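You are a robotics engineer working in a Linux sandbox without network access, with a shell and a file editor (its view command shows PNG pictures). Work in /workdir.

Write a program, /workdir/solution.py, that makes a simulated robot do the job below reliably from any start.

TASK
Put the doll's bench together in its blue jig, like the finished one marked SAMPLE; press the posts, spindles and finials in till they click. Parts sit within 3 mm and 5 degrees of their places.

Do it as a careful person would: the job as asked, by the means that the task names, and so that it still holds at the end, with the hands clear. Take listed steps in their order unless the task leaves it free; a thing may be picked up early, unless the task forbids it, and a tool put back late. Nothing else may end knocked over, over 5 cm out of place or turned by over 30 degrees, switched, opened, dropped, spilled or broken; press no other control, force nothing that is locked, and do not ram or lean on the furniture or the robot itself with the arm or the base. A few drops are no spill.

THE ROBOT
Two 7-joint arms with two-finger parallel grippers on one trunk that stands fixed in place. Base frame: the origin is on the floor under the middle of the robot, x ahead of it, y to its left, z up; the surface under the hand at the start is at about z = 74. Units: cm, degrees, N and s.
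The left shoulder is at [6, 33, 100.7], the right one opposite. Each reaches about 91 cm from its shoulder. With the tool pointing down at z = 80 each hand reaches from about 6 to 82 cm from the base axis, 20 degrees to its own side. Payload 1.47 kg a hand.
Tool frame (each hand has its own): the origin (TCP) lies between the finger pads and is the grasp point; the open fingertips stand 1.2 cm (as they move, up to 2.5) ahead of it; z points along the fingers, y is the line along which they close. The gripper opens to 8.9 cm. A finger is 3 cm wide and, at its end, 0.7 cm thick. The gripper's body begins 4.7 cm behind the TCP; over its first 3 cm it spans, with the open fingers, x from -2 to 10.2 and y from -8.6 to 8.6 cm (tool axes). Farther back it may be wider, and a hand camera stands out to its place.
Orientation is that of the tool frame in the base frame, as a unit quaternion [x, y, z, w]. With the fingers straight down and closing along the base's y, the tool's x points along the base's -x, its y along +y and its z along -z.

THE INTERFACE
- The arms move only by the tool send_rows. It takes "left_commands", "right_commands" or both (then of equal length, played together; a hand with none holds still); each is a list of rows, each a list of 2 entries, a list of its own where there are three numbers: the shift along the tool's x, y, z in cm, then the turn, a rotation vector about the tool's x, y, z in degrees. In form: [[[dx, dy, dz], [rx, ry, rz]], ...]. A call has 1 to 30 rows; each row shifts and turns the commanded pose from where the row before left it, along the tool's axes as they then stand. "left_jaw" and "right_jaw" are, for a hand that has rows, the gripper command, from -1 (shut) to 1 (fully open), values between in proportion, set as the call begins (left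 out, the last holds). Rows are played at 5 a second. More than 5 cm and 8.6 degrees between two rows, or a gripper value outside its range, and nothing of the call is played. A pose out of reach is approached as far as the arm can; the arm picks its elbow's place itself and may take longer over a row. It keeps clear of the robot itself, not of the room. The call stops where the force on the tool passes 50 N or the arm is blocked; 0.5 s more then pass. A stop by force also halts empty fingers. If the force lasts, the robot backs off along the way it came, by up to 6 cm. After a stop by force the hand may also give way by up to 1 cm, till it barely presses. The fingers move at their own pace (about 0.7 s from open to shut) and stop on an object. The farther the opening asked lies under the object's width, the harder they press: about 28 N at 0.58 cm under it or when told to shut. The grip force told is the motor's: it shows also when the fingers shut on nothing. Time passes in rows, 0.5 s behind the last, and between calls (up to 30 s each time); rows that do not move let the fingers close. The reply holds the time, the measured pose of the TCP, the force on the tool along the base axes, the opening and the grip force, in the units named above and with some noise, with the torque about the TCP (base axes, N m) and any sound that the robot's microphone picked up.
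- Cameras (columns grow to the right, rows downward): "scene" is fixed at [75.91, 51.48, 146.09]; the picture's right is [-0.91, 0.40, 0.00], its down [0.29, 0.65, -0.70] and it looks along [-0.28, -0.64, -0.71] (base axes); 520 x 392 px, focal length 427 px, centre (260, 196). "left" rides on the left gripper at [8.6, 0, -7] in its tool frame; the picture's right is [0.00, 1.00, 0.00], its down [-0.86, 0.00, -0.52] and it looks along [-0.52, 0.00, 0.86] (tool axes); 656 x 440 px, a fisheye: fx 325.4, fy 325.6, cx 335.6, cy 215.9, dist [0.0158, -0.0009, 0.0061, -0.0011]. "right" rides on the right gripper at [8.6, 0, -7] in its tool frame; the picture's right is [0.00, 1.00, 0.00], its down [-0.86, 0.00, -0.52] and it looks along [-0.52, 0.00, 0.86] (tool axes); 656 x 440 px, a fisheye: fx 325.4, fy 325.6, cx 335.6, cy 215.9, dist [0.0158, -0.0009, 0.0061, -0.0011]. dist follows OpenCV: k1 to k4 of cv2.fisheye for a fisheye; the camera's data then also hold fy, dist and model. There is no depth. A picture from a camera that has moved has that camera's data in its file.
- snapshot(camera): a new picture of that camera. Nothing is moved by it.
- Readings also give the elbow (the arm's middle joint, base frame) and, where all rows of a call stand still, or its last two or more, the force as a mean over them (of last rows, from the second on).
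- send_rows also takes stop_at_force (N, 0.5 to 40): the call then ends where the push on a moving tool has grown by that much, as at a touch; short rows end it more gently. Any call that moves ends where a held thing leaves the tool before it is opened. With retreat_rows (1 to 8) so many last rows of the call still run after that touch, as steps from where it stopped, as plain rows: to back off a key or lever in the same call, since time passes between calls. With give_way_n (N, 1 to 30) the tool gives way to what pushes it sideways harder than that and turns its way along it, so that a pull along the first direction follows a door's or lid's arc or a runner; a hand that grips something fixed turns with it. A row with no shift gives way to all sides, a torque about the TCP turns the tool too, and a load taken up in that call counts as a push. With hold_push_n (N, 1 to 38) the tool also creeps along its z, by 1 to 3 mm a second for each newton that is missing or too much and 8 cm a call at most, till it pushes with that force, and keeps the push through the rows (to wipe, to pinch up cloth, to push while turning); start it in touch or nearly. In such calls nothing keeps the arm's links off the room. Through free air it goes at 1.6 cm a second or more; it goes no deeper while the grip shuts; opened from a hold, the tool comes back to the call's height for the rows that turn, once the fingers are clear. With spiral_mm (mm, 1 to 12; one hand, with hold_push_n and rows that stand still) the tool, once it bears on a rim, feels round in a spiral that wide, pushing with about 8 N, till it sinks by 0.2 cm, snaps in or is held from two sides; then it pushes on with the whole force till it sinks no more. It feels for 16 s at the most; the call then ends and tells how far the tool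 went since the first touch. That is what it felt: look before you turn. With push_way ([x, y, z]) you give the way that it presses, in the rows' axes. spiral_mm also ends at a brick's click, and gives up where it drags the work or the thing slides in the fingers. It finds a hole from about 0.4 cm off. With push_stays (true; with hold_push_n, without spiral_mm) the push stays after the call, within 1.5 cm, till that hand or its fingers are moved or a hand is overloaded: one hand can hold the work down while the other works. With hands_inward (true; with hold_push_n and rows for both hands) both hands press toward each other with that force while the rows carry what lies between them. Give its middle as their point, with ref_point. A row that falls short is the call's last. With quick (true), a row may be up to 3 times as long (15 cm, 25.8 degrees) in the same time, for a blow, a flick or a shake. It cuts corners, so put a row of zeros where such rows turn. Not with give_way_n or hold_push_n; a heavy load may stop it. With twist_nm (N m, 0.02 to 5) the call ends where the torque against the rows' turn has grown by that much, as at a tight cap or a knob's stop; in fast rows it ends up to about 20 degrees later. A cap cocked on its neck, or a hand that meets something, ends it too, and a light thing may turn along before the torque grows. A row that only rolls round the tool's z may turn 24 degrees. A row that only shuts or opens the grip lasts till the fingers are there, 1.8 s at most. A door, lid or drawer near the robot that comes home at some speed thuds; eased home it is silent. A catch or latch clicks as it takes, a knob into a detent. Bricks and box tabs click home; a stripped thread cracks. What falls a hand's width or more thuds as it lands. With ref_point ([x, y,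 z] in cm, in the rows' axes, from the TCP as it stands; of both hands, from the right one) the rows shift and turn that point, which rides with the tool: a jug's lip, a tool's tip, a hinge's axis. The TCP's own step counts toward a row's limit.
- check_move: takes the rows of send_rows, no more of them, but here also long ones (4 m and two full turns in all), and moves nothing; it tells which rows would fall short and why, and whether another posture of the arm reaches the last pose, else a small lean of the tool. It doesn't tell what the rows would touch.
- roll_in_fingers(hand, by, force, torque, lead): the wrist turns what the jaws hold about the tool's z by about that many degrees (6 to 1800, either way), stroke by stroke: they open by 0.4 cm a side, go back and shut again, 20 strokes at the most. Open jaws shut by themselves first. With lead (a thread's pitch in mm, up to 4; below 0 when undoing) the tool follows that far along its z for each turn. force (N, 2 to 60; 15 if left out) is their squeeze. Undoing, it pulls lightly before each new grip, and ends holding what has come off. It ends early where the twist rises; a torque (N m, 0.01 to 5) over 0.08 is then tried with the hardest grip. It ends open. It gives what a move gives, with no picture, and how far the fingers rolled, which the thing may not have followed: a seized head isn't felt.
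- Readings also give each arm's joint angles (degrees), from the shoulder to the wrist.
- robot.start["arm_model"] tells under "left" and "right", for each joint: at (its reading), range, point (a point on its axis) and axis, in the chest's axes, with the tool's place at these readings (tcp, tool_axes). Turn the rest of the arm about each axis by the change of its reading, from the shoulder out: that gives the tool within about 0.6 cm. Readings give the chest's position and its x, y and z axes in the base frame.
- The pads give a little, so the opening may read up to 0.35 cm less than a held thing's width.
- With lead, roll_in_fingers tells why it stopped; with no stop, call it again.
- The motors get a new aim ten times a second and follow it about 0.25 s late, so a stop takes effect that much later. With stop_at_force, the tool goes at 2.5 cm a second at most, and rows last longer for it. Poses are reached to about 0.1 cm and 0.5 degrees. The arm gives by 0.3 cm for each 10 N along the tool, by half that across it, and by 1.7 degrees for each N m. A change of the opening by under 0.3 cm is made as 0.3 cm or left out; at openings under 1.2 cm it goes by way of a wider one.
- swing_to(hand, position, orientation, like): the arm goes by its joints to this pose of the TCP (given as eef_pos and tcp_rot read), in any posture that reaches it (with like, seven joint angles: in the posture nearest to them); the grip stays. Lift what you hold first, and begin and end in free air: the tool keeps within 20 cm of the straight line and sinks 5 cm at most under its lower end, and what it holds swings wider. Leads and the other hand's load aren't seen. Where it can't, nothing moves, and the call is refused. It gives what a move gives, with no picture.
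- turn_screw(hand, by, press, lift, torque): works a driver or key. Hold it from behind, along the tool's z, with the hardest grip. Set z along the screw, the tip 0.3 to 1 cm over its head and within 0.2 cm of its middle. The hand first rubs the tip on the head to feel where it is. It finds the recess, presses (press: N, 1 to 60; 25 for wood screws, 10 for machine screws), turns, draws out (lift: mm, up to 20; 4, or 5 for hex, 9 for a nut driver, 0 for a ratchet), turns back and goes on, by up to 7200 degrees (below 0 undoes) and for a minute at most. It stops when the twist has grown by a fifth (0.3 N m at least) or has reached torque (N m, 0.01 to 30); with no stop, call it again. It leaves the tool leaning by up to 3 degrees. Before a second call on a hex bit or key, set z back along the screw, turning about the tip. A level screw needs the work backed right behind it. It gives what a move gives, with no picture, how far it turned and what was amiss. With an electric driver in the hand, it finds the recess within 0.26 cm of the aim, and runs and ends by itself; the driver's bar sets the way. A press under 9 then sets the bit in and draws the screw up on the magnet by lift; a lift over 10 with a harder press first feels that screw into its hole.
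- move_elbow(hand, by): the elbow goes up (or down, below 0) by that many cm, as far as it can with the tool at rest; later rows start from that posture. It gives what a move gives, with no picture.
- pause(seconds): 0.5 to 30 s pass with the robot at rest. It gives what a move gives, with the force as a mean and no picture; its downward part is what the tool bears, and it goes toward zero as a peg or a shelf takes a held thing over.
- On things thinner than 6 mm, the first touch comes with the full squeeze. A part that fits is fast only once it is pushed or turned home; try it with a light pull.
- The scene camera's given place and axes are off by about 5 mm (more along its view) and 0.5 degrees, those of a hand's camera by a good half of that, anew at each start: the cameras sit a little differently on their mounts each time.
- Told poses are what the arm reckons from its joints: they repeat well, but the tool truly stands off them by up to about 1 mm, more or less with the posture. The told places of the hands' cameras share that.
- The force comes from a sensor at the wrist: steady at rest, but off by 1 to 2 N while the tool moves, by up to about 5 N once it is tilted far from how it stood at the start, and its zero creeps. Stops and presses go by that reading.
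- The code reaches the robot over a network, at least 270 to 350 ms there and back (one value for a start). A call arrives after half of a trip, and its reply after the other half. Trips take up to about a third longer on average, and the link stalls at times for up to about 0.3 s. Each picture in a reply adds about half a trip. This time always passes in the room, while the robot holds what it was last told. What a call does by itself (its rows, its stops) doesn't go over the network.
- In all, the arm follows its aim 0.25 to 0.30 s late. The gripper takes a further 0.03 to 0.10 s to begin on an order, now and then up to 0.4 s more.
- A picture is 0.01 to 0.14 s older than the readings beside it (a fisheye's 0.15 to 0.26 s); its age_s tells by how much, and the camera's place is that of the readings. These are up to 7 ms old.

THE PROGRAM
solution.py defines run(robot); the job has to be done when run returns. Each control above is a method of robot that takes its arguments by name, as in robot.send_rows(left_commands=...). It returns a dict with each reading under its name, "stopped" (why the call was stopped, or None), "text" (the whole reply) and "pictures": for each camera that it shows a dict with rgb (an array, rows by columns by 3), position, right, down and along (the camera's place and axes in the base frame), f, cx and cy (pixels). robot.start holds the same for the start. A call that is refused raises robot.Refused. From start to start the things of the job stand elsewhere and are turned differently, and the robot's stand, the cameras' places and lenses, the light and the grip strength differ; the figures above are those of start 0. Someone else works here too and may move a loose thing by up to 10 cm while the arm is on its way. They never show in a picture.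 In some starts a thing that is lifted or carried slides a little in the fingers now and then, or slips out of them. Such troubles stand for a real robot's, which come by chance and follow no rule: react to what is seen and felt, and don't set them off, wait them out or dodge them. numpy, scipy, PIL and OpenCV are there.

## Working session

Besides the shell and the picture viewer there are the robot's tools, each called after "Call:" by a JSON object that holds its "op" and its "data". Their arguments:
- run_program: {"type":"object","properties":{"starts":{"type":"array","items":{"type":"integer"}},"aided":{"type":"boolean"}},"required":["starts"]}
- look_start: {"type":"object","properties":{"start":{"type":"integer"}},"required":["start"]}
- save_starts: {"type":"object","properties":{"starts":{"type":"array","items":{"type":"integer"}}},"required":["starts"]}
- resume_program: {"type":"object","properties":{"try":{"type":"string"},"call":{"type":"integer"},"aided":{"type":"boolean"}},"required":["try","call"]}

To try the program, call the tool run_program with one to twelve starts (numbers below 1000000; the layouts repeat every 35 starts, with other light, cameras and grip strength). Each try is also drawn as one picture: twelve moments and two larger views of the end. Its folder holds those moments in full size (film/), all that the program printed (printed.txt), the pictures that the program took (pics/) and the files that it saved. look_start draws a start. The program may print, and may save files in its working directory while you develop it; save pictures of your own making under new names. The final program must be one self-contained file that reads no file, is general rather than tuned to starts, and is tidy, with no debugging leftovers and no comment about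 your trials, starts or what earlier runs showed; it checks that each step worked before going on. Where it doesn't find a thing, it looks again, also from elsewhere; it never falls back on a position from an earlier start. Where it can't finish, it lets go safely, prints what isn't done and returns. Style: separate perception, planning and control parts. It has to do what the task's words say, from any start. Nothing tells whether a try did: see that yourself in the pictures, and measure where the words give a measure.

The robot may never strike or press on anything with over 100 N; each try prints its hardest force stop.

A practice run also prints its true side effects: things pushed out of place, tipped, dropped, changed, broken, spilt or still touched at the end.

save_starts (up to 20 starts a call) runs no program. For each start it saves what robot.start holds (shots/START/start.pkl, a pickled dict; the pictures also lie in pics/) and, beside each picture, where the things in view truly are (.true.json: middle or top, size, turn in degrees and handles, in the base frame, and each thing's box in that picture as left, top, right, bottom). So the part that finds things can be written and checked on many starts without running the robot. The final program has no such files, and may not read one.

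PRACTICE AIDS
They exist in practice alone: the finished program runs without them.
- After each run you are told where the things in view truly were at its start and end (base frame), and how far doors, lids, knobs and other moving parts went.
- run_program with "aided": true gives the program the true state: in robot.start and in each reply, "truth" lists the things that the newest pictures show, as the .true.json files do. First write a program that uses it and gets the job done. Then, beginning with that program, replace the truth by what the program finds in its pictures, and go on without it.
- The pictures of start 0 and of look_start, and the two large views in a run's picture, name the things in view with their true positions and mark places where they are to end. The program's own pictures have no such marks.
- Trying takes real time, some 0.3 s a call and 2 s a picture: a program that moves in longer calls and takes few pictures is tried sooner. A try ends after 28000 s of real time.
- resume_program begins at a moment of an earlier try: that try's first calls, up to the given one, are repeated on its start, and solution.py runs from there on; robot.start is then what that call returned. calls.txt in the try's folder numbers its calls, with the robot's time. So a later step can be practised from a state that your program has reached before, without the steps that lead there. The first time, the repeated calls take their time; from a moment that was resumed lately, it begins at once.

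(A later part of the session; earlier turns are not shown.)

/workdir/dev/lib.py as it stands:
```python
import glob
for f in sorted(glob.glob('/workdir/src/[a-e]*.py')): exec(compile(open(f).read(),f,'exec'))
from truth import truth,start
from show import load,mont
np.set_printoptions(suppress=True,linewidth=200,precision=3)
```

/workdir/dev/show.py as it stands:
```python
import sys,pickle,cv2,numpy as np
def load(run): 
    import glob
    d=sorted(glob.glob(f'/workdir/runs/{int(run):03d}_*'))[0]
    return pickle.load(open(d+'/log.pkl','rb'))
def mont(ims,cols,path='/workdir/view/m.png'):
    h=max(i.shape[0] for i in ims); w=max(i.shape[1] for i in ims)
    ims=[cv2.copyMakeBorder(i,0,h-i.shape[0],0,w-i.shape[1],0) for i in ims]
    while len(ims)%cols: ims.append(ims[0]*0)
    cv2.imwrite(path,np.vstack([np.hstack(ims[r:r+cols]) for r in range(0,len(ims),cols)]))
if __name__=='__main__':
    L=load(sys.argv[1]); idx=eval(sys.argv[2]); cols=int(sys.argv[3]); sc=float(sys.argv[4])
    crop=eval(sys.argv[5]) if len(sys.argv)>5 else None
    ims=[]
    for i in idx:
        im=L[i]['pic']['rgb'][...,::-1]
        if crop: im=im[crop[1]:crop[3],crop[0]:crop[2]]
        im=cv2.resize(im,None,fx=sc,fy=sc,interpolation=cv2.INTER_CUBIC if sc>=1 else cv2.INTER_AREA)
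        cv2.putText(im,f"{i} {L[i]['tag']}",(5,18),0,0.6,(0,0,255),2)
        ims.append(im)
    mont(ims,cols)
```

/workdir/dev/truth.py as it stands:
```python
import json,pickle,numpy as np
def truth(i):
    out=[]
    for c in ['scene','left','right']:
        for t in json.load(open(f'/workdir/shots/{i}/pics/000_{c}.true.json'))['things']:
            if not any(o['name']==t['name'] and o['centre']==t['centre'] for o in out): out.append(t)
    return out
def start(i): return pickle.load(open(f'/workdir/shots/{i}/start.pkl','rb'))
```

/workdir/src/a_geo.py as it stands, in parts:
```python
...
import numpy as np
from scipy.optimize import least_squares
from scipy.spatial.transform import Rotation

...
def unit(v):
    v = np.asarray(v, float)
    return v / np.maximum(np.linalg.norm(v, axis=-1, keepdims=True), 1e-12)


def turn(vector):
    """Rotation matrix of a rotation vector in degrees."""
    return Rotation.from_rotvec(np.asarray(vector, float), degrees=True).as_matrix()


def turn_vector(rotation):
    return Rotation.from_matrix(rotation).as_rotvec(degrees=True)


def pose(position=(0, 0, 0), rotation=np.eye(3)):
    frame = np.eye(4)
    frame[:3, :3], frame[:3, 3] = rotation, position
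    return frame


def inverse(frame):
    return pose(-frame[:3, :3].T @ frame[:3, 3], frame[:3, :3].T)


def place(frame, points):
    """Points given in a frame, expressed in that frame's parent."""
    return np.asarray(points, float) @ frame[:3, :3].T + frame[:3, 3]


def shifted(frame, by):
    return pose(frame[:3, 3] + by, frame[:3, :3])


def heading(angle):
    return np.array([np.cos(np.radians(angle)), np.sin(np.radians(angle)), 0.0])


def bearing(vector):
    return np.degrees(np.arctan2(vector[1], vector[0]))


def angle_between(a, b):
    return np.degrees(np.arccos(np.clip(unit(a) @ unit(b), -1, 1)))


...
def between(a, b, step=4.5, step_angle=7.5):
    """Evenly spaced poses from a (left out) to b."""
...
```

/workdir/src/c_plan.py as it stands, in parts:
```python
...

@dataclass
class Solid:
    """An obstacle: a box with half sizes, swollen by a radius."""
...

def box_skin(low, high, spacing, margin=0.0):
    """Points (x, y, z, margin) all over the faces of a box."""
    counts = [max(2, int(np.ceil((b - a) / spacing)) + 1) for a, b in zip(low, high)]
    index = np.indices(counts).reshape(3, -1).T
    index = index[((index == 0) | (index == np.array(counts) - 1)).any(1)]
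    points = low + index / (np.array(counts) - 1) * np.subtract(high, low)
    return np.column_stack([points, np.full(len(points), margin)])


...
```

View /workdir/view/m.png

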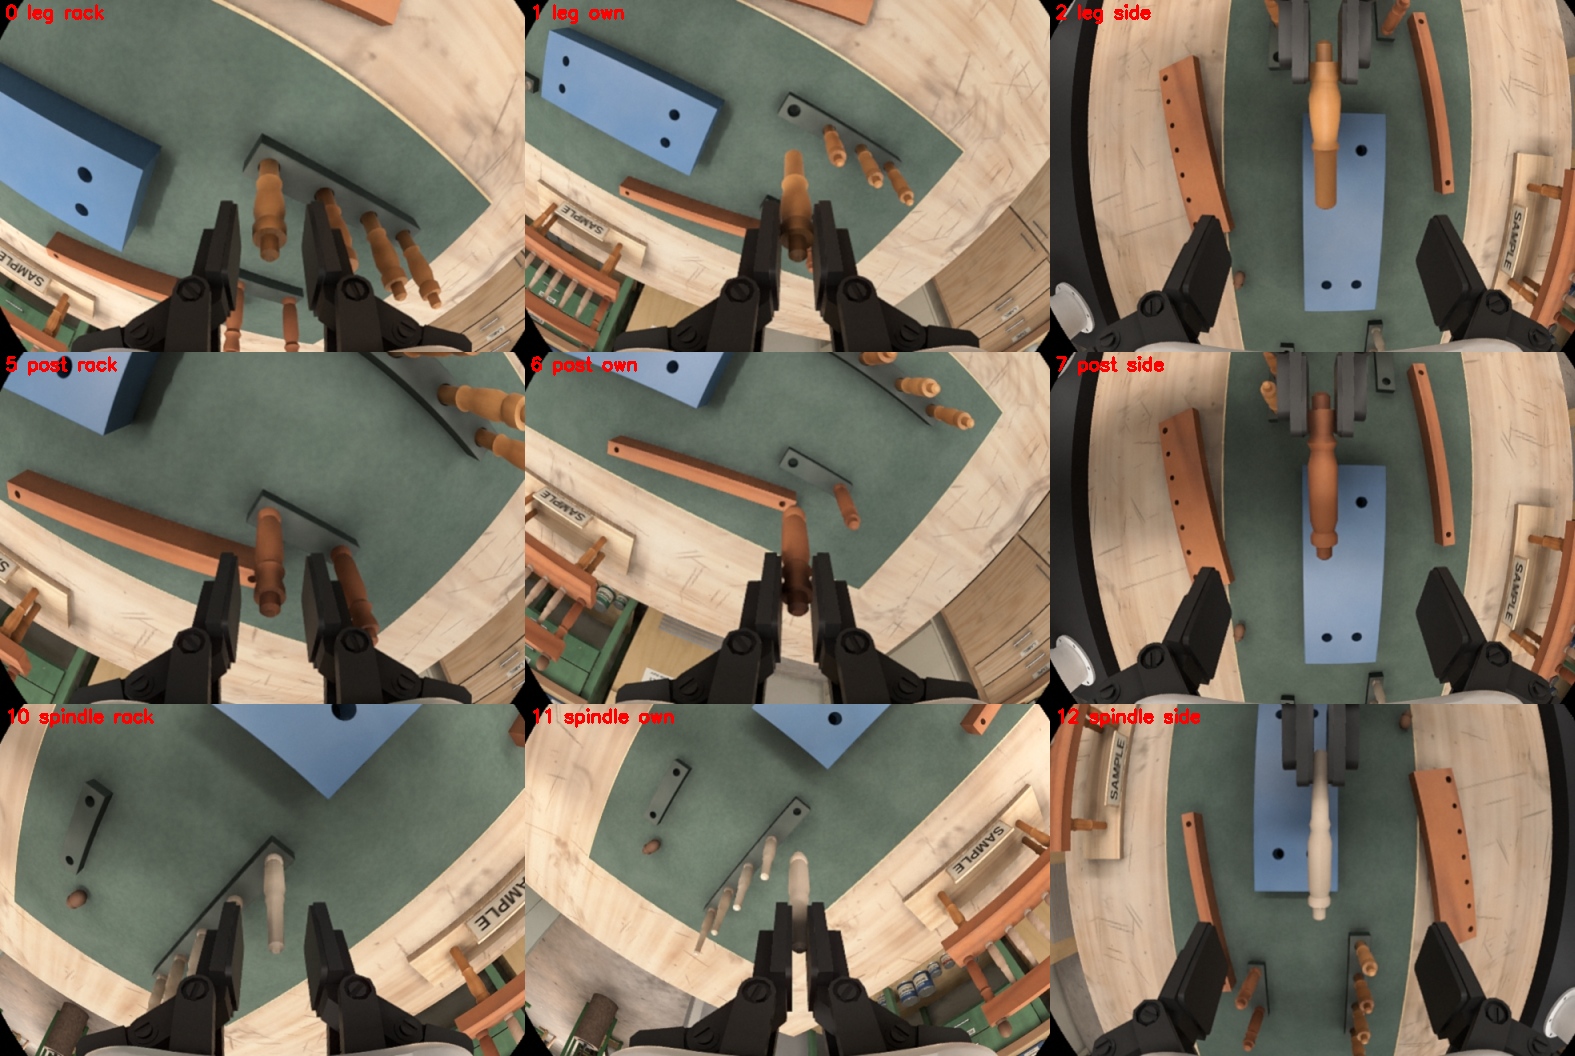

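```bash
cd /workdir/dev; python3 -c "
from truth import *
for i in range(35):
    T=truth(i); s=''
    for n,k in (('blue leg jig','J'),('doll bench seat','S'),('crest rail','R'),('acorn finial','F')):
        for t in T:
            if t['name']==n: s+=' %s(%.0f,%.0f,y%d,t%d)'%(k,t['centre'][0],t['centre'][1],t['yaw'],t['tilt'])
    L=[t['centre'] for t in T if t['name']=='doll bench leg']
    print(i,s,'L',L[0][0],np.mean([l[1] for l in L]).round(0))
"
```

```text
0  J(62,-8,y-90,t0) S(43,1,y103,t6) R(74,6,y-81,t0) F(56,-40,y-115,t90) F(49,-17,y-109,t90) L 55.0 18.0
1  J(62,7,y-90,t0) S(43,30,y132,t4) R(80,8,y60,t0) F(70,-32,y179,t90) F(78,-29,y85,t90) L 55.0 33.0
2  J(62,2,y-90,t0) S(48,-1,y-73,t0) R(79,9,y-78,t0) F(79,-29,y174,t90) F(64,-18,y87,t90) L 55.0 28.0
3  J(68,1,y104,t0) S(50,-14,y49,t5) R(80,31,y-177,t0) F(78,-14,y-107,t90) F(57,-28,y-56,t90) L 60.0 23.0
4  J(62,-8,y-90,t0) S(74,5,y-93,t0) R(75,-32,y-67,t0) F(78,-11,y-53,t90) F(52,-13,y34,t90) L 55.0 18.0
5  J(64,6,y-88,t0) S(49,7,y65,t0) R(79,9,y-70,t0) F(43,-13,y-175,t90) F(50,-28,y38,t90) L 55.0 28.0
6  J(62,2,y-90,t0) S(43,24,y130,t4) R(79,-28,y90,t0) F(51,-34,y56,t90) F(56,-31,y-177,t90) L 55.0 28.0
7  J(68,-8,y-90,t0) S(51,-16,y-44,t5) R(81,-17,y-112,t0) F(67,-34,y58,t90) F(61,-48,y-19,t90) L 60.0 18.0
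8  J(62,2,y-90,t0) S(45,8,y-68,t6) R(79,8,y-85,t0) F(69,-1,y-29,t90) F(58,-30,y173,t90) L 55.0 28.0
9  J(68,-3,y-90,t0) S(53,2,y95,t0) R(82,25,y-92,t0) F(64,-33,y180,t90) F(82,-34,y73,t90) L 60.0 23.0
10  J(68,-6,y-5,t0) S(44,12,y-71,t6) R(50,-26,y-85,t0) F(72,-49,y38,t90) F(63,-19,y73,t90) L 55.0 23.0
11  J(60,-1,y-53,t0) S(46,26,y-71,t7) R(74,-16,y-91,t0) F(79,-19,y63,t90) F(57,-23,y-75,t90) L 55.0 28.0
12  J(68,-8,y-90,t0) S(48,-17,y9,t3) R(88,-8,y-98,t0) F(66,-23,y80,t90) F(57,-35,y-84,t90) L 60.0 18.0
13  J(68,7,y-90,t0) S(51,20,y103,t8) R(80,16,y-121,t0) F(82,-30,y114,t90) F(65,-17,y159,t90) L 60.0 33.0
14  J(68,7,y-90,t0) S(51,-13,y90,t12) R(78,-10,y-98,t0) F(60,-31,y73,t90) F(57,1,y148,t90) L 60.0 33.0
15  J(62,2,y-90,t0) S(44,11,y-162,t4) R(43,-3,y164,t4) F(71,-39,y-116,t90) F(83,-9,y-98,t90) L 55.0 28.0
16  J(62,2,y-90,t0) S(47,25,y89,t16) R(84,-8,y80,t90) F(63,-34,y-22,t90) F(45,-6,y-112,t90) L 55.0 28.0
17  J(72,5,y-74,t0) S(51,16,y103,t8) R(66,35,y-91,t0) F(66,-32,y113,t90) F(66,-22,y104,t90) L 60.0 33.0
18  J(66,0,y95,t0) S(53,5,y-84,t0) R(43,-7,y97,t0) F(58,-17,y6,t90) F(49,-31,y-107,t90) L 55.0 28.0
19  J(62,7,y-90,t0) S(44,8,y-158,t4) R(78,-5,y-101,t0) F(46,-2,y-174,t90) F(54,-10,y94,t90) L 55.0 33.0
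20  J(68,12,y-90,t0) S(53,6,y101,t0) R(84,-3,y-120,t0) F(53,-23,y-98,t90) F(71,-30,y-79,t90) L 60.0 38.0
21  J(62,-8,y-90,t0) S(45,-19,y109,t7) R(80,7,y116,t0) F(78,-8,y69,t90) F(64,-28,y156,t90) L 55.0 18.0
22  J(69,11,y90,t0) S(49,4,y134,t4) R(79,-3,y-78,t0) F(75,-32,y0,t90) F(85,-8,y172,t90) L 60.0 33.0
23  J(68,7,y-90,t0) S(53,3,y64,t0) R(85,7,y-91,t0) F(64,-8,y-68,t90) F(67,-31,y95,t90) L 60.0 33.0
24  J(66,12,y-102,t0) S(43,-2,y-26,t4) R(79,8,y93,t0) F(48,-14,y123,t90) F(52,-26,y103,t90) L 55.0 33.0
25  J(62,2,y-90,t0) S(43,11,y124,t4) R(72,18,y-179,t0) F(49,-11,y-162,t90) F(48,-20,y7,t90) L 55.0 28.0
26  J(62,2,y-90,t0) S(44,-12,y-17,t4) R(78,-3,y94,t0) F(46,-2,y108,t90) F(58,-36,y89,t90) L 55.0 28.0
27  J(62,12,y-90,t0) S(44,-8,y-91,t0) R(77,-9,y66,t0) F(58,-9,y8,t90) F(64,-21,y-30,t90) L 55.0 38.0
28  J(62,7,y-90,t0) S(47,6,y-91,t15) R(81,-15,y-65,t10) F(53,-10,y-118,t90) F(48,-8,y-170,t90) L 55.0 33.0
29  J(62,2,y-90,t0) S(53,-6,y-89,t0) R(76,14,y-80,t0) F(43,9,y-174,t90) F(74,-22,y60,t90) L 55.0 28.0
30  J(62,2,y-90,t0) S(45,-6,y161,t4) R(77,-2,y-115,t0) F(50,6,y-148,t90) F(74,-34,y-109,t90) L 55.0 28.0
31  J(62,12,y-90,t0) S(49,14,y-76,t0) R(80,26,y-94,t0) F(76,15,y59,t90) F(49,-5,y49,t90) L 55.0 38.0
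32  J(62,2,y-90,t0) S(43,-2,y162,t4) R(73,-8,y-89,t0) F(44,-23,y-130,t90) F(51,-13,y94,t90) L 55.0 28.0
33  J(62,12,y-90,t0) S(43,12,y-173,t4) R(73,-8,y86,t0) F(44,-6,y-174,t90) F(54,-5,y177,t90) L 55.0 38.0
34  J(62,-8,y-90,t0) S(50,-10,y-90,t0) R(80,-29,y78,t0) F(62,-52,y-147,t90) F(61,-29,y179,t90) L 55.0 18.0
```

```bash
cd /workdir; python3 -c "
import sys; sys.path.insert(0,'dev')
from show import load
for r in (3,5,6,8):
    print(r,[(i,e['tag']) for i,e in enumerate(load(r))])
"; cat runs/008_start0/calls.txt | head -5; tail -5 runs/008_start0/printed.txt | cut -c1-300
```

```text
3 [(0, ''), (1, 'sample'), (2, 'sample'), (3, 'sample'), (4, 'sample'), (5, 'sample'), (6, 'jig'), (7, 'jig'), (8, 'spindles'), (9, 'spindles'), (10, 'finial'), (11, 'finial'), (12, 'legs'), (13, 'posts'), (14, 'rail'), (15, 'seat'), (16, 'seat')]
5 [(0, 'side8.9'), (1, 'side5'), (2, 'side2.5'), (3, 'side0'), (4, 'front0'), (5, 'front2.5'), (6, 'front5'), (7, 'front8.9'), (8, 'seatheld'), (9, 'under'), (10, 'rail'), (11, 'railheld'), (12, 'under'), (13, '')]
6 [(0, 'side8.9'), (1, 'side0'), (2, 'front'), (3, 'side'), (4, 'front0'), (5, 'front2.5'), (6, 'front8.9'), (7, 'seatheld'), (8, 'under'), (9, 'leg'), (10, 'legheld'), (11, 'legover'), (12, 'legin'), (13, 'legdone')]
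8 [(0, 'leg rack'), (1, 'leg own'), (2, 'leg side'), (3, 'leg own'), (4, 'leg side'), (5, 'post rack'), (6, 'post own'), (7, 'post side'), (8, 'post own'), (9, 'post side'), (10, 'spindle rack'), (11, 'spindle own'), (12, 'spindle side'), (13, 'spindle own'), (14, 'spindle side'), (15, 'finial'), (16, 'calib'), (17, 'calib'), (18, 'calib')]
1 2.8 s send_rows
2 5.0 s send_rows
3 6.5 s send_rows
4 6.8 s snapshot
5 8.2 s send_rows
    h.go(path,gap)
    ~~~~^^^^^^^^^^
  File "solution.py", line 361, in go
    raise Setback(f"the {self.side} hand fell short of its aim")
<run_path>.Setback: the right hand fell short of its aim
```

```bash
cd /workdir; cat > src/b1_view.py <<'EOF'
# ======================================================================================
# Perception: pictures and shapes
# ======================================================================================

OUTLINE, CREASE, RIM = range(3)


def ramp(values, low, high):
    """0 at low and 1 at high, straight in between."""
    return np.clip((values - low) / (high - low), 0, 1)


def tints(colours):
    """Redness and blueness of colours, whatever their brightness."""
    logs = np.log(colours + 6.0)
    return logs[..., [0, 2]] - logs[..., [1]]


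def brown(red, blue):
    return ramp(red, 0.07, 0.16)


def pale(red, blue):
    return ramp(red, -0.15, -0.07) * ramp(red, 0.2, 0.12) * ramp(blue, 0.16, 0.08)


def azure(red, blue):
    return ramp(blue - red, 0.3, 0.5)


@dataclass
class Camera:
    """What has been learnt about a hand's camera."""
    mount: np.ndarray = field(default_factory=pose)     # its true place, in its told frame
    table_tint: np.ndarray = field(default_factory=lambda: np.array([0.12, -0.18]))


class View:
    """A picture from a hand's fisheye camera, and where it was taken."""

    def __init__(self, picture, camera, blockers=()):
        axes = np.array([picture["right"], picture["down"], picture["along"]], float).T
        self.told = pose(picture["position"], Rotation.from_matrix(axes).as_matrix())
        self.camera, self.blockers = camera, list(blockers)
        self.slip = np.zeros(3)     # how far the hand stood off its told place
        self.focal = np.array([picture["f"], picture["fy"]], float)
        self.centre = np.array([picture["cx"], picture["cy"]], float)
        self.distortion = [*picture["dist"][::-1], 1.0]
        self.image = cv2.GaussianBlur(picture["rgb"].astype(np.float32), (0, 0), 0.6)

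    @property
    def frame(self):
        return shifted(self.told @ self.camera.mount, self.slip)

    @property
    def eye(self):
        return self.frame[:3, 3]

    def project(self, points):
        local = place(inverse(self.frame), points)
        aside = np.maximum(np.linalg.norm(local[..., :2], axis=-1), 1e-9)
        angle = np.arctan2(aside, local[..., 2])
        scale = angle * np.polyval(self.distortion, angle ** 2) / aside
        return local[..., :2] * scale[..., None] * self.focal + self.centre

    def shows(self, points, blockers=()):
        """Which of the points lie within the picture and in the open."""
        pixels = self.project(points)
        seen = ((pixels > 4) & (pixels < np.array(self.image.shape[1::-1]) - 5)).all(-1)
        seen &= np.linalg.norm(pixels - self.centre, axis=-1) < 335
        for solid in [*self.blockers, *blockers]:
            seen &= ~solid.hides(self.eye, points)
        return seen

    def colours(self, pixels):
        flat = pixels.reshape(len(pixels), -1, 2).astype(np.float32)
        found = cv2.remap(self.image, flat, None, cv2.INTER_LINEAR, borderMode=cv2.BORDER_REPLICATE)
        return found.reshape(*pixels.shape[:-1], 3)

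    def likeness(self, colours, material):
        return material(*np.moveaxis(tints(colours) - self.camera.table_tint, -1, 0))


class Block:
    """A box about its middle, with round holes (x, y, radius) in its top and bottom."""

    def __init__(self, size, material, top=(), bottom=()):
        self.half, self.material = np.array(size) / 2, material
        self.top, self.bottom = (np.array(holes, float).reshape(-1, 3) for holes in (top, bottom))

    def solid(self, frame, margin=0.0):
        return Solid(frame, self.half, margin)

    def edges(self, eye):
        """Points on the edges seen from the eye, with their directions, outward sides and kinds."""
        found = []
        for a, b, c in ((0, 1, 2), (1, 2, 0), (2, 0, 1)):
            along, first, second = np.eye(3)[[a, b, c]]
            count = int(2.2 * (2 * self.half[a]) ** 0.85) + 3
            spots = np.linspace(0.15 - self.half[a], self.half[a] - 0.15, count)[:, None]
            for one, other in ((1, 1), (1, -1), (-1, 1), (-1, -1)):
                corner = one * first * self.half[b] + other * second * self.half[c]
                facing = np.array([one * first, other * second]) @ unit(eye - corner)
                if facing.max() > 0 and (facing.min() < 0 or facing.min() > 0.15):
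                    found.append((corner + spots * along, along, one * first + other * second,
                                  CREASE if facing.min() > 0 else OUTLINE))
        ring = np.array([heading(angle) for angle in range(0, 360, 24)])
        for side, holes in ((1, self.top), (-1, self.bottom)):
            for x, y, radius in holes:
                middle = np.array([x, y, side * self.half[2]])
                if side * unit(eye - middle)[2] > 0.25:
                    found.append((middle + radius * ring, np.cross(Z, ring), -ring, RIM))
        return stack_edges(found)


class Lathe:
    """A turned part along z from its lower tip, given by (height, radius) pairs."""

    def __init__(self, profile, material):
        self.profile, self.material = np.array(profile, float), material
        self.length, self.radius = self.profile.max(0)

    def solid(self, frame, margin=0.0):
        half = np.array([0, 0, self.length / 2 - 0.6 * self.radius])
        return Solid(frame @ pose(Z * self.length / 2), half, self.radius + margin)

    def radius_at(self, heights):
        return np.interp(heights, *self.profile.T, left=0, right=0)

    def edges(self, eye):
        """Points on the outline seen from the eye, with their directions, outward sides and kinds."""
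        corners = np.vstack([[0, 0], self.profile, [self.length, 0]])
        slopes = unit(np.diff(corners, axis=0))     # (up, out) along each piece of the profile
        away, towards = np.hypot(*eye[:2]), np.arctan2(eye[1], eye[0])
        found = []
        for start, end, (up, out) in zip(corners, corners[1:], slopes):
            cosine = (start[1] - out * (start[0] - eye[2]) / max(up, 1e-6)) / max(away, 1e-6)
            count = int(np.linalg.norm(end - start) / 0.16 + 0.5)
            if abs(cosine) < 1 and count:
                spots = start + (end - start) * (np.arange(count)[:, None] + 0.5) / count
                for side in (-1, 1):
                    radial = heading(np.degrees(towards + side * np.arccos(cosine)))
                    found.append((spots[:, :1] * Z + spots[:, 1:] * radial, up * Z + out * radial,
                                  up * radial - out * Z, OUTLINE))
        angles = towards + np.radians(np.arange(6, 360, 12))
        ring = np.column_stack([np.cos(angles), np.sin(angles), 0 * angles])
        for (height, radius), before, after in zip(self.profile, slopes, slopes[1:]):
            points = height * Z + radius * ring
            normals = [up * ring - out * Z for up, out in (before, after)]
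            grazed = np.prod([((eye - points) * normal).sum(1) for normal in normals], 0) < 0
            found.append((points[grazed], np.cross(Z, ring[grazed]), sum(normals)[grazed], OUTLINE))
        points, directions, outward, kinds = stack_edges(found)
        beside = points + 0.03 * unit(outward)
        rays = beside[:, None] + unit(beside - eye)[:, None] * np.linspace(-6, 6, 121)[:, None]
        free = (np.hypot(rays[..., 0], rays[..., 1]) >= self.radius_at(rays[..., 2])).all(1)
        return points[free], directions[free], outward[free], kinds[free]


def stack_edges(pieces):
    points, directions, outward = (
        np.vstack([np.broadcast_to(piece[k], piece[0].shape) for piece in pieces]) for k in range(3))
    return points, directions, outward, np.concatenate([[p[3]] * len(p[0]) for p in pieces])


JIG = Block((24, 9, 3.4), azure, top=[(x, y, 0.625) for x in (-8, 8) for y in (-1.8, 1.8)])
SEAT = Block((23, 5.8, 1.6), brown,
             top=[(3.4 * n, 2.0, 0.45 if abs(n) == 3 else 0.36) for n in range(-3, 4)],
             bottom=[(x, y, 0.42) for x in (-8, 8) for y in (-1.8, 1.8)])
RAIL = Block((22.6, 1.6, 2.6), brown, top=[(x, 0, 0.36) for x in (-10.2, 10.2)],
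             bottom=[(3.4 * n, 0, 0.45 if abs(n) == 3 else 0.36) for n in range(-3, 4)])
LEG = Lathe([(0, 0.42), (0.15, 0.58), (3.3, 0.58), (3.45, 0.72), (3.7, 0.7), (3.85, 0.6), (5, 0.76),
             (6, 0.8), (6.9, 0.68), (7.1, 0.78), (7.9, 0.8), (7.91, 0.4), (8.75, 0.4), (8.9, 0.28)], brown)
POST = Lathe([(0, 0.3), (0.15, 0.44), (0.85, 0.44), (0.9, 0.75), (1.6, 0.75), (1.8, 0.6), (2.4, 0.75),
              (5.4, 0.75), (6.1, 0.56), (6.45, 0.72), (6.8, 0.58), (7.1, 0.75), (8.05, 0.75),
              (8.06, 0.44), (8.75, 0.44), (8.9, 0.3)], brown)
SPINDLE = Lathe([(0, 0.22), (0.15, 0.35), (0.8, 0.35), (0.9, 0.61), (1.45, 0.61), (1.6, 0.52),
                 (2.2, 0.6), (4.4, 0.6), (5, 0.45), (5.4, 0.52), (5.7, 0.43), (8.75, 0.35),
                 (8.9, 0.22)], pale)
FINIAL = Lathe([(0, 0.22), (0.15, 0.35), (0.79, 0.35), (0.8, 0.72), (1.15, 0.72), (1.25, 0.58),
                (1.6, 0.76), (2.3, 0.76), (2.75, 0.5), (3.0, 0.15)], brown)


EOF
cat > src/b2_fit.py <<'EOF'
# ======================================================================================
# Perception: fitting shapes to pictures
# ======================================================================================

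SAMPLING = 0.5      # pixels between the colours read across an edge


@dataclass
class Guess:
    """A shape at a pose that may be off by the spreads (shift in cm, turn in degrees)."""
    shape: object
    frame: np.ndarray
    shift: object = 0.2
    twist: object = 2.0
    axes: np.ndarray = field(default_factory=lambda: np.eye(3))     # along which they count
    pivot: np.ndarray = field(default_factory=lambda: np.zeros(3))  # in the shape's frame
    support: float = 0.0    # share of the edges in view that the pictures bear out
    seen: int = 0           # number of edge points in view

    def modes(self):
        """The six ways of being off (shift, turn in radians), each one spread long."""
        return block_diag(self.axes * self.shift, self.axes * np.radians(self.twist))

    def move(self, amounts):
        step = self.modes() @ amounts
        pivot, rotation = place(self.frame, self.pivot), turn(np.degrees(step[3:]))
        self.frame = pose(pivot + step[:3] - rotation @ pivot, rotation) @ self.frame


class Probe:
    """The colours of a view along short lines across the edges of a guess."""

    def __init__(self, view, guess, blockers, reach):
        frame, self.view = guess.frame, view
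        points, directions, outward, kinds = guess.shape.edges(place(inverse(frame), view.eye))
        points, directions, outward = (place(frame, points), directions @ frame[:3, :3].T,
                                       outward @ frame[:3, :3].T)
        across = np.cross(unit(points - view.eye), unit(directions))
        keep = view.shows(points, blockers) & (np.linalg.norm(across, axis=1) > 0.25)
        across = unit(across) * np.sign((across * outward).sum(1, keepdims=True))
        self.points, self.across, self.kinds = points[keep], across[keep], kinds[keep]
        self.pixel = np.linalg.norm(self.points - view.eye, axis=1, keepdims=True) / view.focal[0]
        self.slopes = self.slopes_about(place(frame, guess.pivot)) @ guess.modes()
        self.offsets = np.arange(-reach, reach + SAMPLING / 2, SAMPLING)
        self.scores = self.contrast = np.zeros((0, len(self.offsets)))
        if keep.any():
            self._read(guess.shape.material)

    def slopes_about(self, pivot):
        """By how many pixels the edge points move for a shift, and for a turn about the pivot."""
        return np.hstack([self.across, np.cross(self.points - pivot, self.across)]) / self.pixel

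    def _read(self, material):
        view, margin = self.view, 4
        middle = view.project(self.points)
        step = view.project(self.points + self.pixel * self.across) - middle
        offsets = self.offsets[0] + SAMPLING * np.arange(-margin, len(self.offsets) + margin)
        colours = view.colours(middle[:, None] + offsets[:, None] * step[:, None])
        like = view.likeness(colours, material)
        inside, outside = like[:, :-2 * margin], like[:, 2 * margin:]
        change = colours[:, margin + 1:1 - margin] - colours[:, margin - 1:-1 - margin]
        self.contrast = np.linalg.norm(change, axis=-1)
        strength = np.tanh(self.contrast / (0.16 * colours[:, margin:-margin].mean(-1) + 8))
        sharpest = maximum_filter1d(self.contrast, 7, axis=1)
        strength *= (self.contrast / (sharpest + 1e-6)) ** 2
        kinds = self.kinds[:, None]
        self.scores = strength * inside * np.select(
            [kinds == OUTLINE, kinds == CREASE], [1 - 0.5 * outside, 0.6 * outside],
            change.sum(-1) < 0)

    def rate(self, amounts, blur):
        """How well the edges would be borne out after each of these moves of the guess."""
        scores = grey_dilation(self.scores, structure=-(np.arange(-8, 9)[None] / blur / 4) ** 2)
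        index = np.rint((amounts @ self.slopes.T - self.offsets[0]) / SAMPLING).astype(int)
        index = np.clip(index, 0, len(self.offsets) - 1)
        return scores[np.arange(len(scores)), index].sum(1)

    def matches(self, blur):
        """For each point, the offset in pixels of the edge that suits it best, and its score."""
        rows = np.arange(len(self.scores))
        left, middle, right = self.contrast[:, :-2], self.contrast[:, 1:-1], self.contrast[:, 2:]
        scores = self.scores[:, 1:-1] * ((middle >= left) & (middle > right))
        best = (scores / (1 + (self.offsets[1:-1] / blur) ** 2)).argmax(1)
        left, middle, right = left[rows, best], middle[rows, best], right[rows, best]
        fraction = np.clip((right - left) / np.maximum(4 * middle - 2 * left - 2 * right, 1e-6), -1, 1)
        return self.offsets[1:-1][best] + SAMPLING * fraction, scores[rows, best]


def search(guess, views, blockers):
    """Moves a guess to where its edges are best borne out, within its spreads."""
    chance, moved = np.random.default_rng(0), np.zeros(6)
    for scale in (1.0, 0.3):
        probes = [Probe(view, guess, blockers, 1) for view in views]
        blurs = [np.linalg.norm(probe.slopes, axis=1) for probe in probes]
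        if not sum(map(len, blurs)):
            break
        blur = scale * np.percentile(np.concatenate(blurs), 80)
        probes = [Probe(view, guess, blockers, np.ceil(min(3 * blur + 2, 45))) for view in views]
        probes = [probe for probe in probes if len(probe.points)]
        count = sum(len(probe.points) for probe in probes)
        best = np.zeros((1, 6))
        for narrowing in (1.2, 0.5, 0.25, 0.12):
            tries = best[chance.integers(len(best), size=500)]
            tries = np.vstack([best, tries + scale * narrowing * chance.normal(size=tries.shape)])
            rating = sum(probe.rate(tries, max(blur * narrowing / 3, 0.7)) for probe in probes)
            best = tries[np.argsort(0.008 * ((tries + moved) ** 2).sum(1) - rating / count)[:10]]
        guess.move(best[0])
        moved += best[0]
    return moved


def fit(guesses, views, blockers=(), slip=0.0, mount=(0.0, 0.0)):
    """Brings the guesses into line with the views.

    With slip (cm) each view may shift a little; with mount (cm, degrees) the place of the
    camera on its hand is corrected as well.
    """
    def in_front(guess):
        return [*blockers, *(other.shape.solid(other.frame) for other in guesses if other is not guess)]

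    camera = views[0].camera
    first_view, size = 6 * len(guesses), 7 * len(guesses) + 3 * len(views) + 6
    first_swell = first_view + 3 * len(views)
    mount_spread = np.repeat([mount[0], np.radians(mount[1])], 3)
    total = np.zeros(size)
    total[:first_view] = np.concatenate([search(guess, views, in_front(guess)) for guess in guesses])
    for reach, blur in ((4, 2.5), (3, 1.5), (2.5, 1.0), (2.5, 1.0)):
        rows, offsets, scores, owners = [np.zeros((0, size))], [[]], [[]], [[]]
        for g, guess in enumerate(guesses):
            for v, view in enumerate(views):
                probe = Probe(view, guess, in_front(guess), reach)
                if len(probe.points):
                    block = np.zeros((len(probe.points), size))
                    own = probe.slopes_about(view.eye)
                    block[:, 6 * g:6 * g + 6] = probe.slopes
                    block[:, first_view + 3 * v:first_view + 3 * v + 3] = -own[:, :3] * slip
                    block[:, first_swell + g] = 0.15 * (probe.kinds == OUTLINE)
                    block[:, -6:] = -own @ block_diag(*[view.frame[:3, :3]] * 2) * mount_spread
                    rows.append(block)
                    for pile, values in zip((offsets, scores), probe.matches(blur)):
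                        pile.append(values)
                    owners.append([g] * len(block))
        rows, offsets, scores, owners = map(np.concatenate, (rows, offsets, scores, owners))
        total[first_swell:-6] = 0
        step = np.zeros(size)
        for _ in range(6):
            weights = scores / (1 + ((offsets - rows @ step) / (0.6 * blur)) ** 2) ** 2
            step = np.linalg.solve(rows.T * weights @ rows + np.eye(size),
                                   rows.T * weights @ offsets - total)
        total += step
        borne_out = (scores > 0.25) & (np.abs(offsets - rows @ step) < 1.0)
        for g, guess in enumerate(guesses):
            guess.move(step[6 * g:6 * g + 6])
            guess.seen = int((owners == g).sum())
            guess.support = borne_out[owners == g].sum() / max(guess.seen, 1)
        for v, view in enumerate(views):
            view.slip = view.slip + slip * step[first_view + 3 * v:first_view + 3 * v + 3]
        change = step[-6:] * mount_spread
        camera.mount = camera.mount @ pose(change[:3], turn(np.degrees(change[3:])))


EOF
python3 - <<'EOF'
import re
s=open('/workdir/src/a_geo.py').read()
s=s.replace("from scipy.optimize import least_squares\n","from scipy.linalg import block_diag\nfrom scipy.ndimage import grey_dilation, maximum_filter1d\n")
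c=open('/workdir/src/c_plan.py').read()
i=c.index('@dataclass\nclass Solid'); j=c.index('def box_skin')
solid=c[i:j]; c=c[:i]+c[j:]
solid=solid.rstrip()+'''

    def hides(self, eye, points):
        """Which of the points lie behind this solid, seen from the eye."""
        start = place(inverse(self.frame), eye)
        rays = place(inverse(self.frame), points) - start
        rays = np.where(np.abs(rays) < 1e-9, 1e-9, rays)
        half = self.half + 0.9 * self.radius
        one, other = (half - start) / rays, (-half - start) / rays
        enter, leave = np.minimum(one, other).max(-1), np.maximum(one, other).min(-1)
        return (enter < leave) & (enter < 0.99) & (leave > 0)


'''
open('/workdir/src/a_geo.py','w').write(s+solid); open('/workdir/src/c_plan.py','w').write(c)
EOF
cat >> dev/lib.py <<'EOF'
def draw(view,guesses,blockers=(),sc=2,crop=None,rad=1):
    im=cv2.resize(view.image[...,::-1].astype(np.uint8),None,fx=sc,fy=sc,interpolation=cv2.INTER_CUBIC); allp=[]
    for g in guesses:
        p=Probe(view,g,[*blockers,*(o.shape.solid(o.frame) for o in guesses if o is not g)],2.5)
        if not len(p.points): continue
        off,s=p.matches(1.0); uv=view.project(p.points); allp.append(uv)
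        for q,o,ss in zip(uv,off,s):
            cv2.circle(im,tuple(np.rint(((q+0.5)*sc-0.5)*16).astype(int)),rad*16,(0,255,0) if ss>.25 and abs(o)<1 else (0,0,255),-1,cv2.LINE_AA,4)
    if crop and allp:
        c=(np.vstack(allp).min(0)+np.vstack(allp).max(0))/2*sc; w,h=crop
        x=int(np.clip(c[0]-w/2,0,max(im.shape[1]-w,0))); y=int(np.clip(c[1]-h/2,0,max(im.shape[0]-h,0))); im=im[y:y+h,x:x+w]
    return im
def show_pose(F): return '%s yaw %.2f tilt %.2f'%(F[:3,3].round(3),bearing(F[:3,0]),angle_between(F[:3,2],Z))
EOF
cd dev; cat > t1.py <<'EOF'
from lib import *
import time
L=load(8); print([(e['tag'],e['cam']) for e in L]); print(L[0]['pic'].keys())
L3=load(3); print([(e['tag'],e['cam']) for e in L3])
cam=Camera()
V=[View(L[i]['pic'],cam) for i in (16,17,18,2,4)]
g=Guess(JIG,pose([62.5,-8,76.7],turn(Z*-90)),0.4,1.5)
for v in V[:3]:
    g=Guess(JIG,pose([62.5,-8,76.7],turn(Z*-90)),0.4,1.5); t=time.time(); fit([g],[v]); print(show_pose(g.frame),g.support,g.seen,time.time()-t)
fit([g],V,slip=0.04,mount=(0.3,0.4)); print(show_pose(g.frame),g.support,g.seen,cam.mount[:3,3],turn_vector(cam.mount[:3,:3]),[v.slip for v in V])
fit([g],V,slip=0.04,mount=(0.3,0.4)); print(show_pose(g.frame),g.support,g.seen,cam.mount[:3,3],turn_vector(cam.mount[:3,:3]),[v.slip for v in V])
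mont([draw(v,[g],sc=1.2) for v in V[:4]],2)
EOF
python3 t1.py
```

```text
[('leg rack', 'left'), ('leg own', 'left'), ('leg side', 'right'), ('leg own', 'left'), ('leg side', 'right'), ('post rack', 'left'), ('post own', 'left'), ('post side', 'right'), ('post own', 'left'), ('post side', 'right'), ('spindle rack', 'right'), ('spindle own', 'right'), ('spindle side', 'left'), ('spindle own', 'right'), ('spindle side', 'left'), ('finial', 'right'), ('calib', 'right'), ('calib', 'right'), ('calib', 'right')]
dict_keys(['position', 'right', 'down', 'along', 'f', 'cx', 'cy', 'fy', 'dist', 'model', 'age_s', 'rgb'])
[('', 'right'), ('sample', 'right'), ('sample', 'right'), ('sample', 'right'), ('sample', 'right'), ('sample', 'right'), ('jig', 'right'), ('jig', 'right'), ('spindles', 'right'), ('spindles', 'right'), ('finial', 'right'), ('finial', 'right'), ('legs', 'left'), ('posts', 'left'), ('rail', 'left'), ('seat', 'left'), ('seat', 'left')]
[62.508 -7.408 76.935] yaw -90.05 tilt 0.31 0.9781021897810219 137 0.04044508934020996
[62.854 -7.776 77.062] yaw -90.00 tilt 0.25 0.9300699300699301 143 0.03588581085205078
[62.608 -8.089 77.103] yaw -89.90 tilt 0.14 1.0 164 0.02329111099243164
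[62.459 -7.831 76.744] yaw -90.06 tilt 0.16 0.9313471502590673 772 [-0.275  0.121  0.353] [-0.137 -0.023  0.056] [array([ 0.027, -0.   ,  0.017]), array([-0.034,  0.012, -0.004]), array([ 0.02 , -0.018, -0.007]), array([-0.03 ,  0.03 , -0.009]), array([ 0.019, -0.026,  0.006])]
[62.467 -7.834 76.717] yaw -90.07 tilt 0.11 0.9313471502590673 772 [-0.281  0.101  0.378] [-0.176  0.011  0.073] [array([ 0.028, -0.   ,  0.021]), array([-0.034,  0.01 , -0.005]), array([ 0.021, -0.019, -0.008]), array([-0.035,  0.038, -0.011]), array([ 0.021, -0.031,  0.007])]
```

View /workdir/view/m.png

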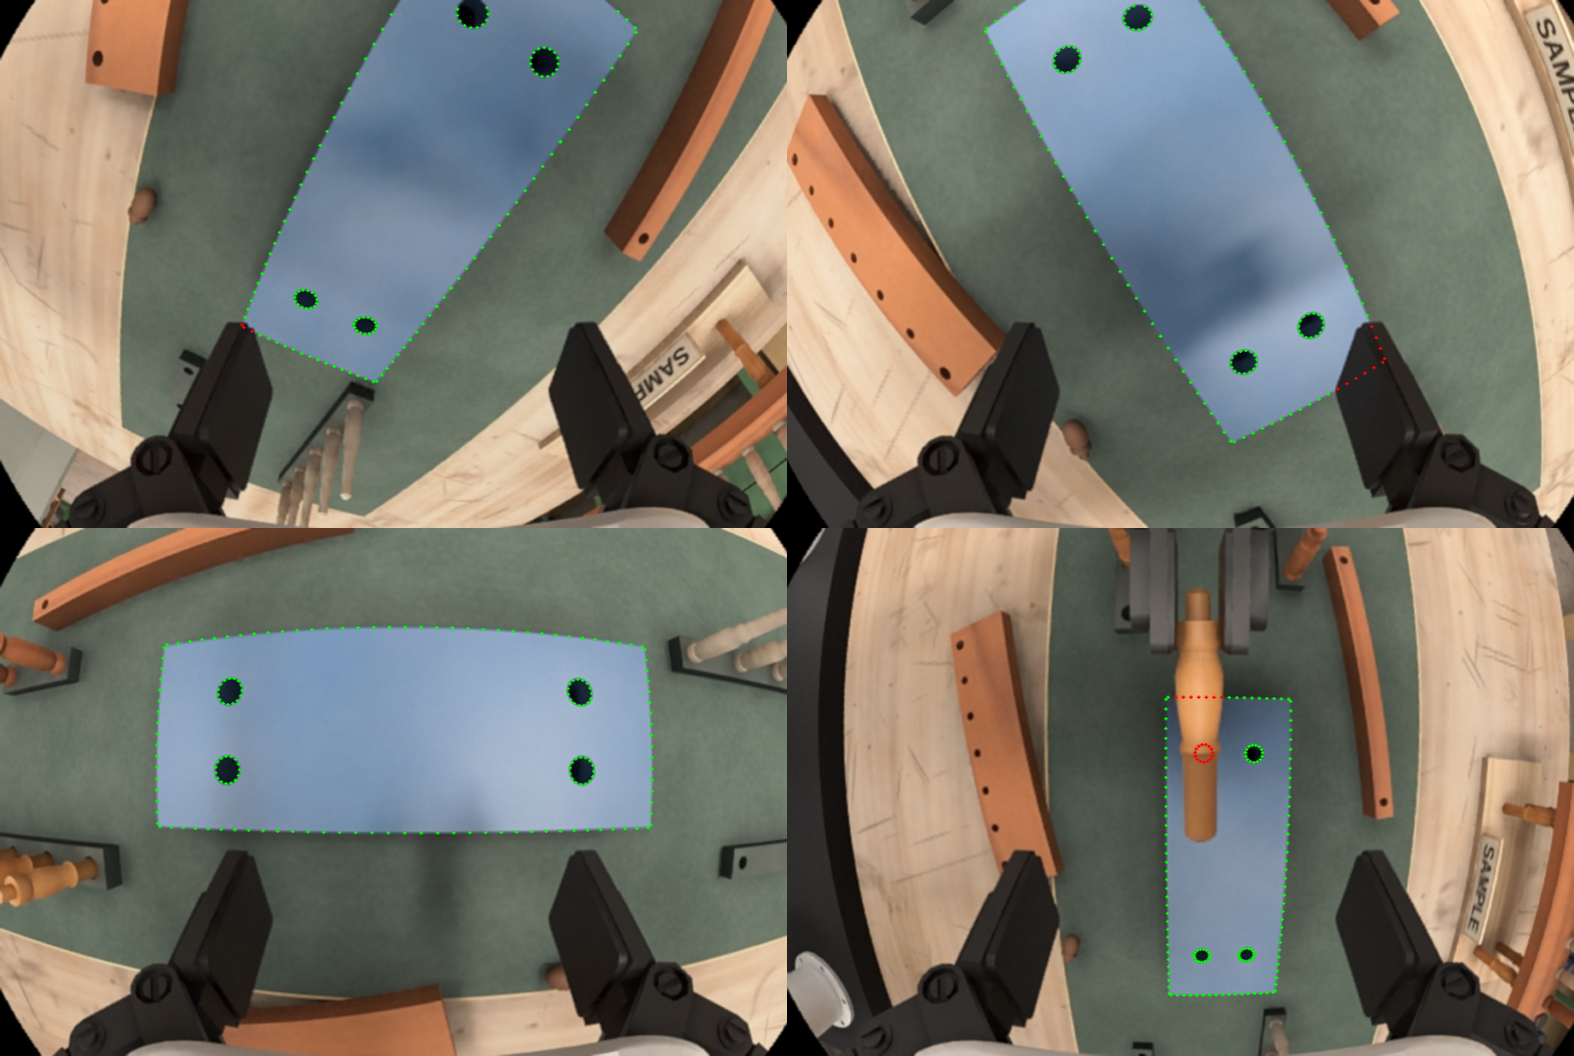

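```bash
cd /workdir/dev; cat > t2.py <<'EOF'
from lib import *
from cam import Cam
L=load(8)
cams={'left':Camera(),'right':Camera()}
cams['right'].mount=pose([-0.281,0.101,0.378],turn([-0.176,0.011,0.073]))
ims=[]
for shape,own,idx,at,z in ((LEG,0,(2,4),(55,11),75.0),(POST,5,(7,9),(68,15),75.2),(SPINDLE,10,(12,14),(68,-25.5),75.2)):
    s=L[own]['cam']; inh=inverse(L[own]['T'][s])@pose([*at,z])
    F=L[idx[0]]['T'][s]@inh
    V=[View(L[i]['pic'],cams[L[i]['cam']]) for i in idx]
    g=Guess(shape,F,0.3,2,pivot=Z*4.5); fit([g],V); print(show_pose(F),'->',show_pose(g.frame),g.support,g.seen)
    v=V[0]; ax=g.frame[:3,2]; side=unit(np.cross(ax,v.eye-g.frame[:3,3]))
    res=90; a=np.arange(-0.4,9.3,1/res); b=np.arange(-1.1,1.1,1/res)
    P=g.frame[:3,3]+a[None,:,None]*ax+b[:,None,None]*side
    im=cv2.remap(L[idx[0]]['pic']['rgb'][...,::-1],v.project(P).astype(np.float32),None,cv2.INTER_CUBIC)
    im2=im.copy()
    pr=Probe(v,g,[],2.5)
    d=unit(pr.points-v.eye); n=np.cross(ax,side); q=v.eye+d*(((g.frame[:3,3]-v.eye)@n)/(d@n))[:,None]-g.frame[:3,3]
    for x,y in zip((q@ax+0.4)*res,(q@side+1.1)*res): cv2.circle(im2,(int(x),int(y)),1,(0,255,0),-1)
    for k in range(10): cv2.putText(im2,str(k),(int((k+.4)*res)-4,12),0,0.4,(0,0,255),1)
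    ims+= [im,im2]
    print('view angle',angle_between(ax,v.eye-place(g.frame,Z*4.5)),np.linalg.norm(v.eye-place(g.frame,Z*4.5)))
mont(ims,2)
EOF
python3 t2.py
```

```text
[60.06  -2.934 91.603] yaw 24.06 tilt 75.12 -> [60.109 -2.766 91.76 ] yaw 26.19 tilt 74.02 0.6928104575163399 306
view angle 77.73641174955767 13.238187170979488
[60.023 -2.839 91.509] yaw 24.71 tilt 74.85 -> [60.116 -2.819 91.538] yaw 27.11 tilt 73.60 0.8012820512820513 312
view angle 77.12181462671325 13.373012931428333
[60.032  3.224 91.589] yaw -12.40 tilt 75.00 -> [59.871  3.06  92.111] yaw -13.26 tilt 73.81 0.7679738562091504 306
view angle 75.49305524399863 12.959911637389178
```

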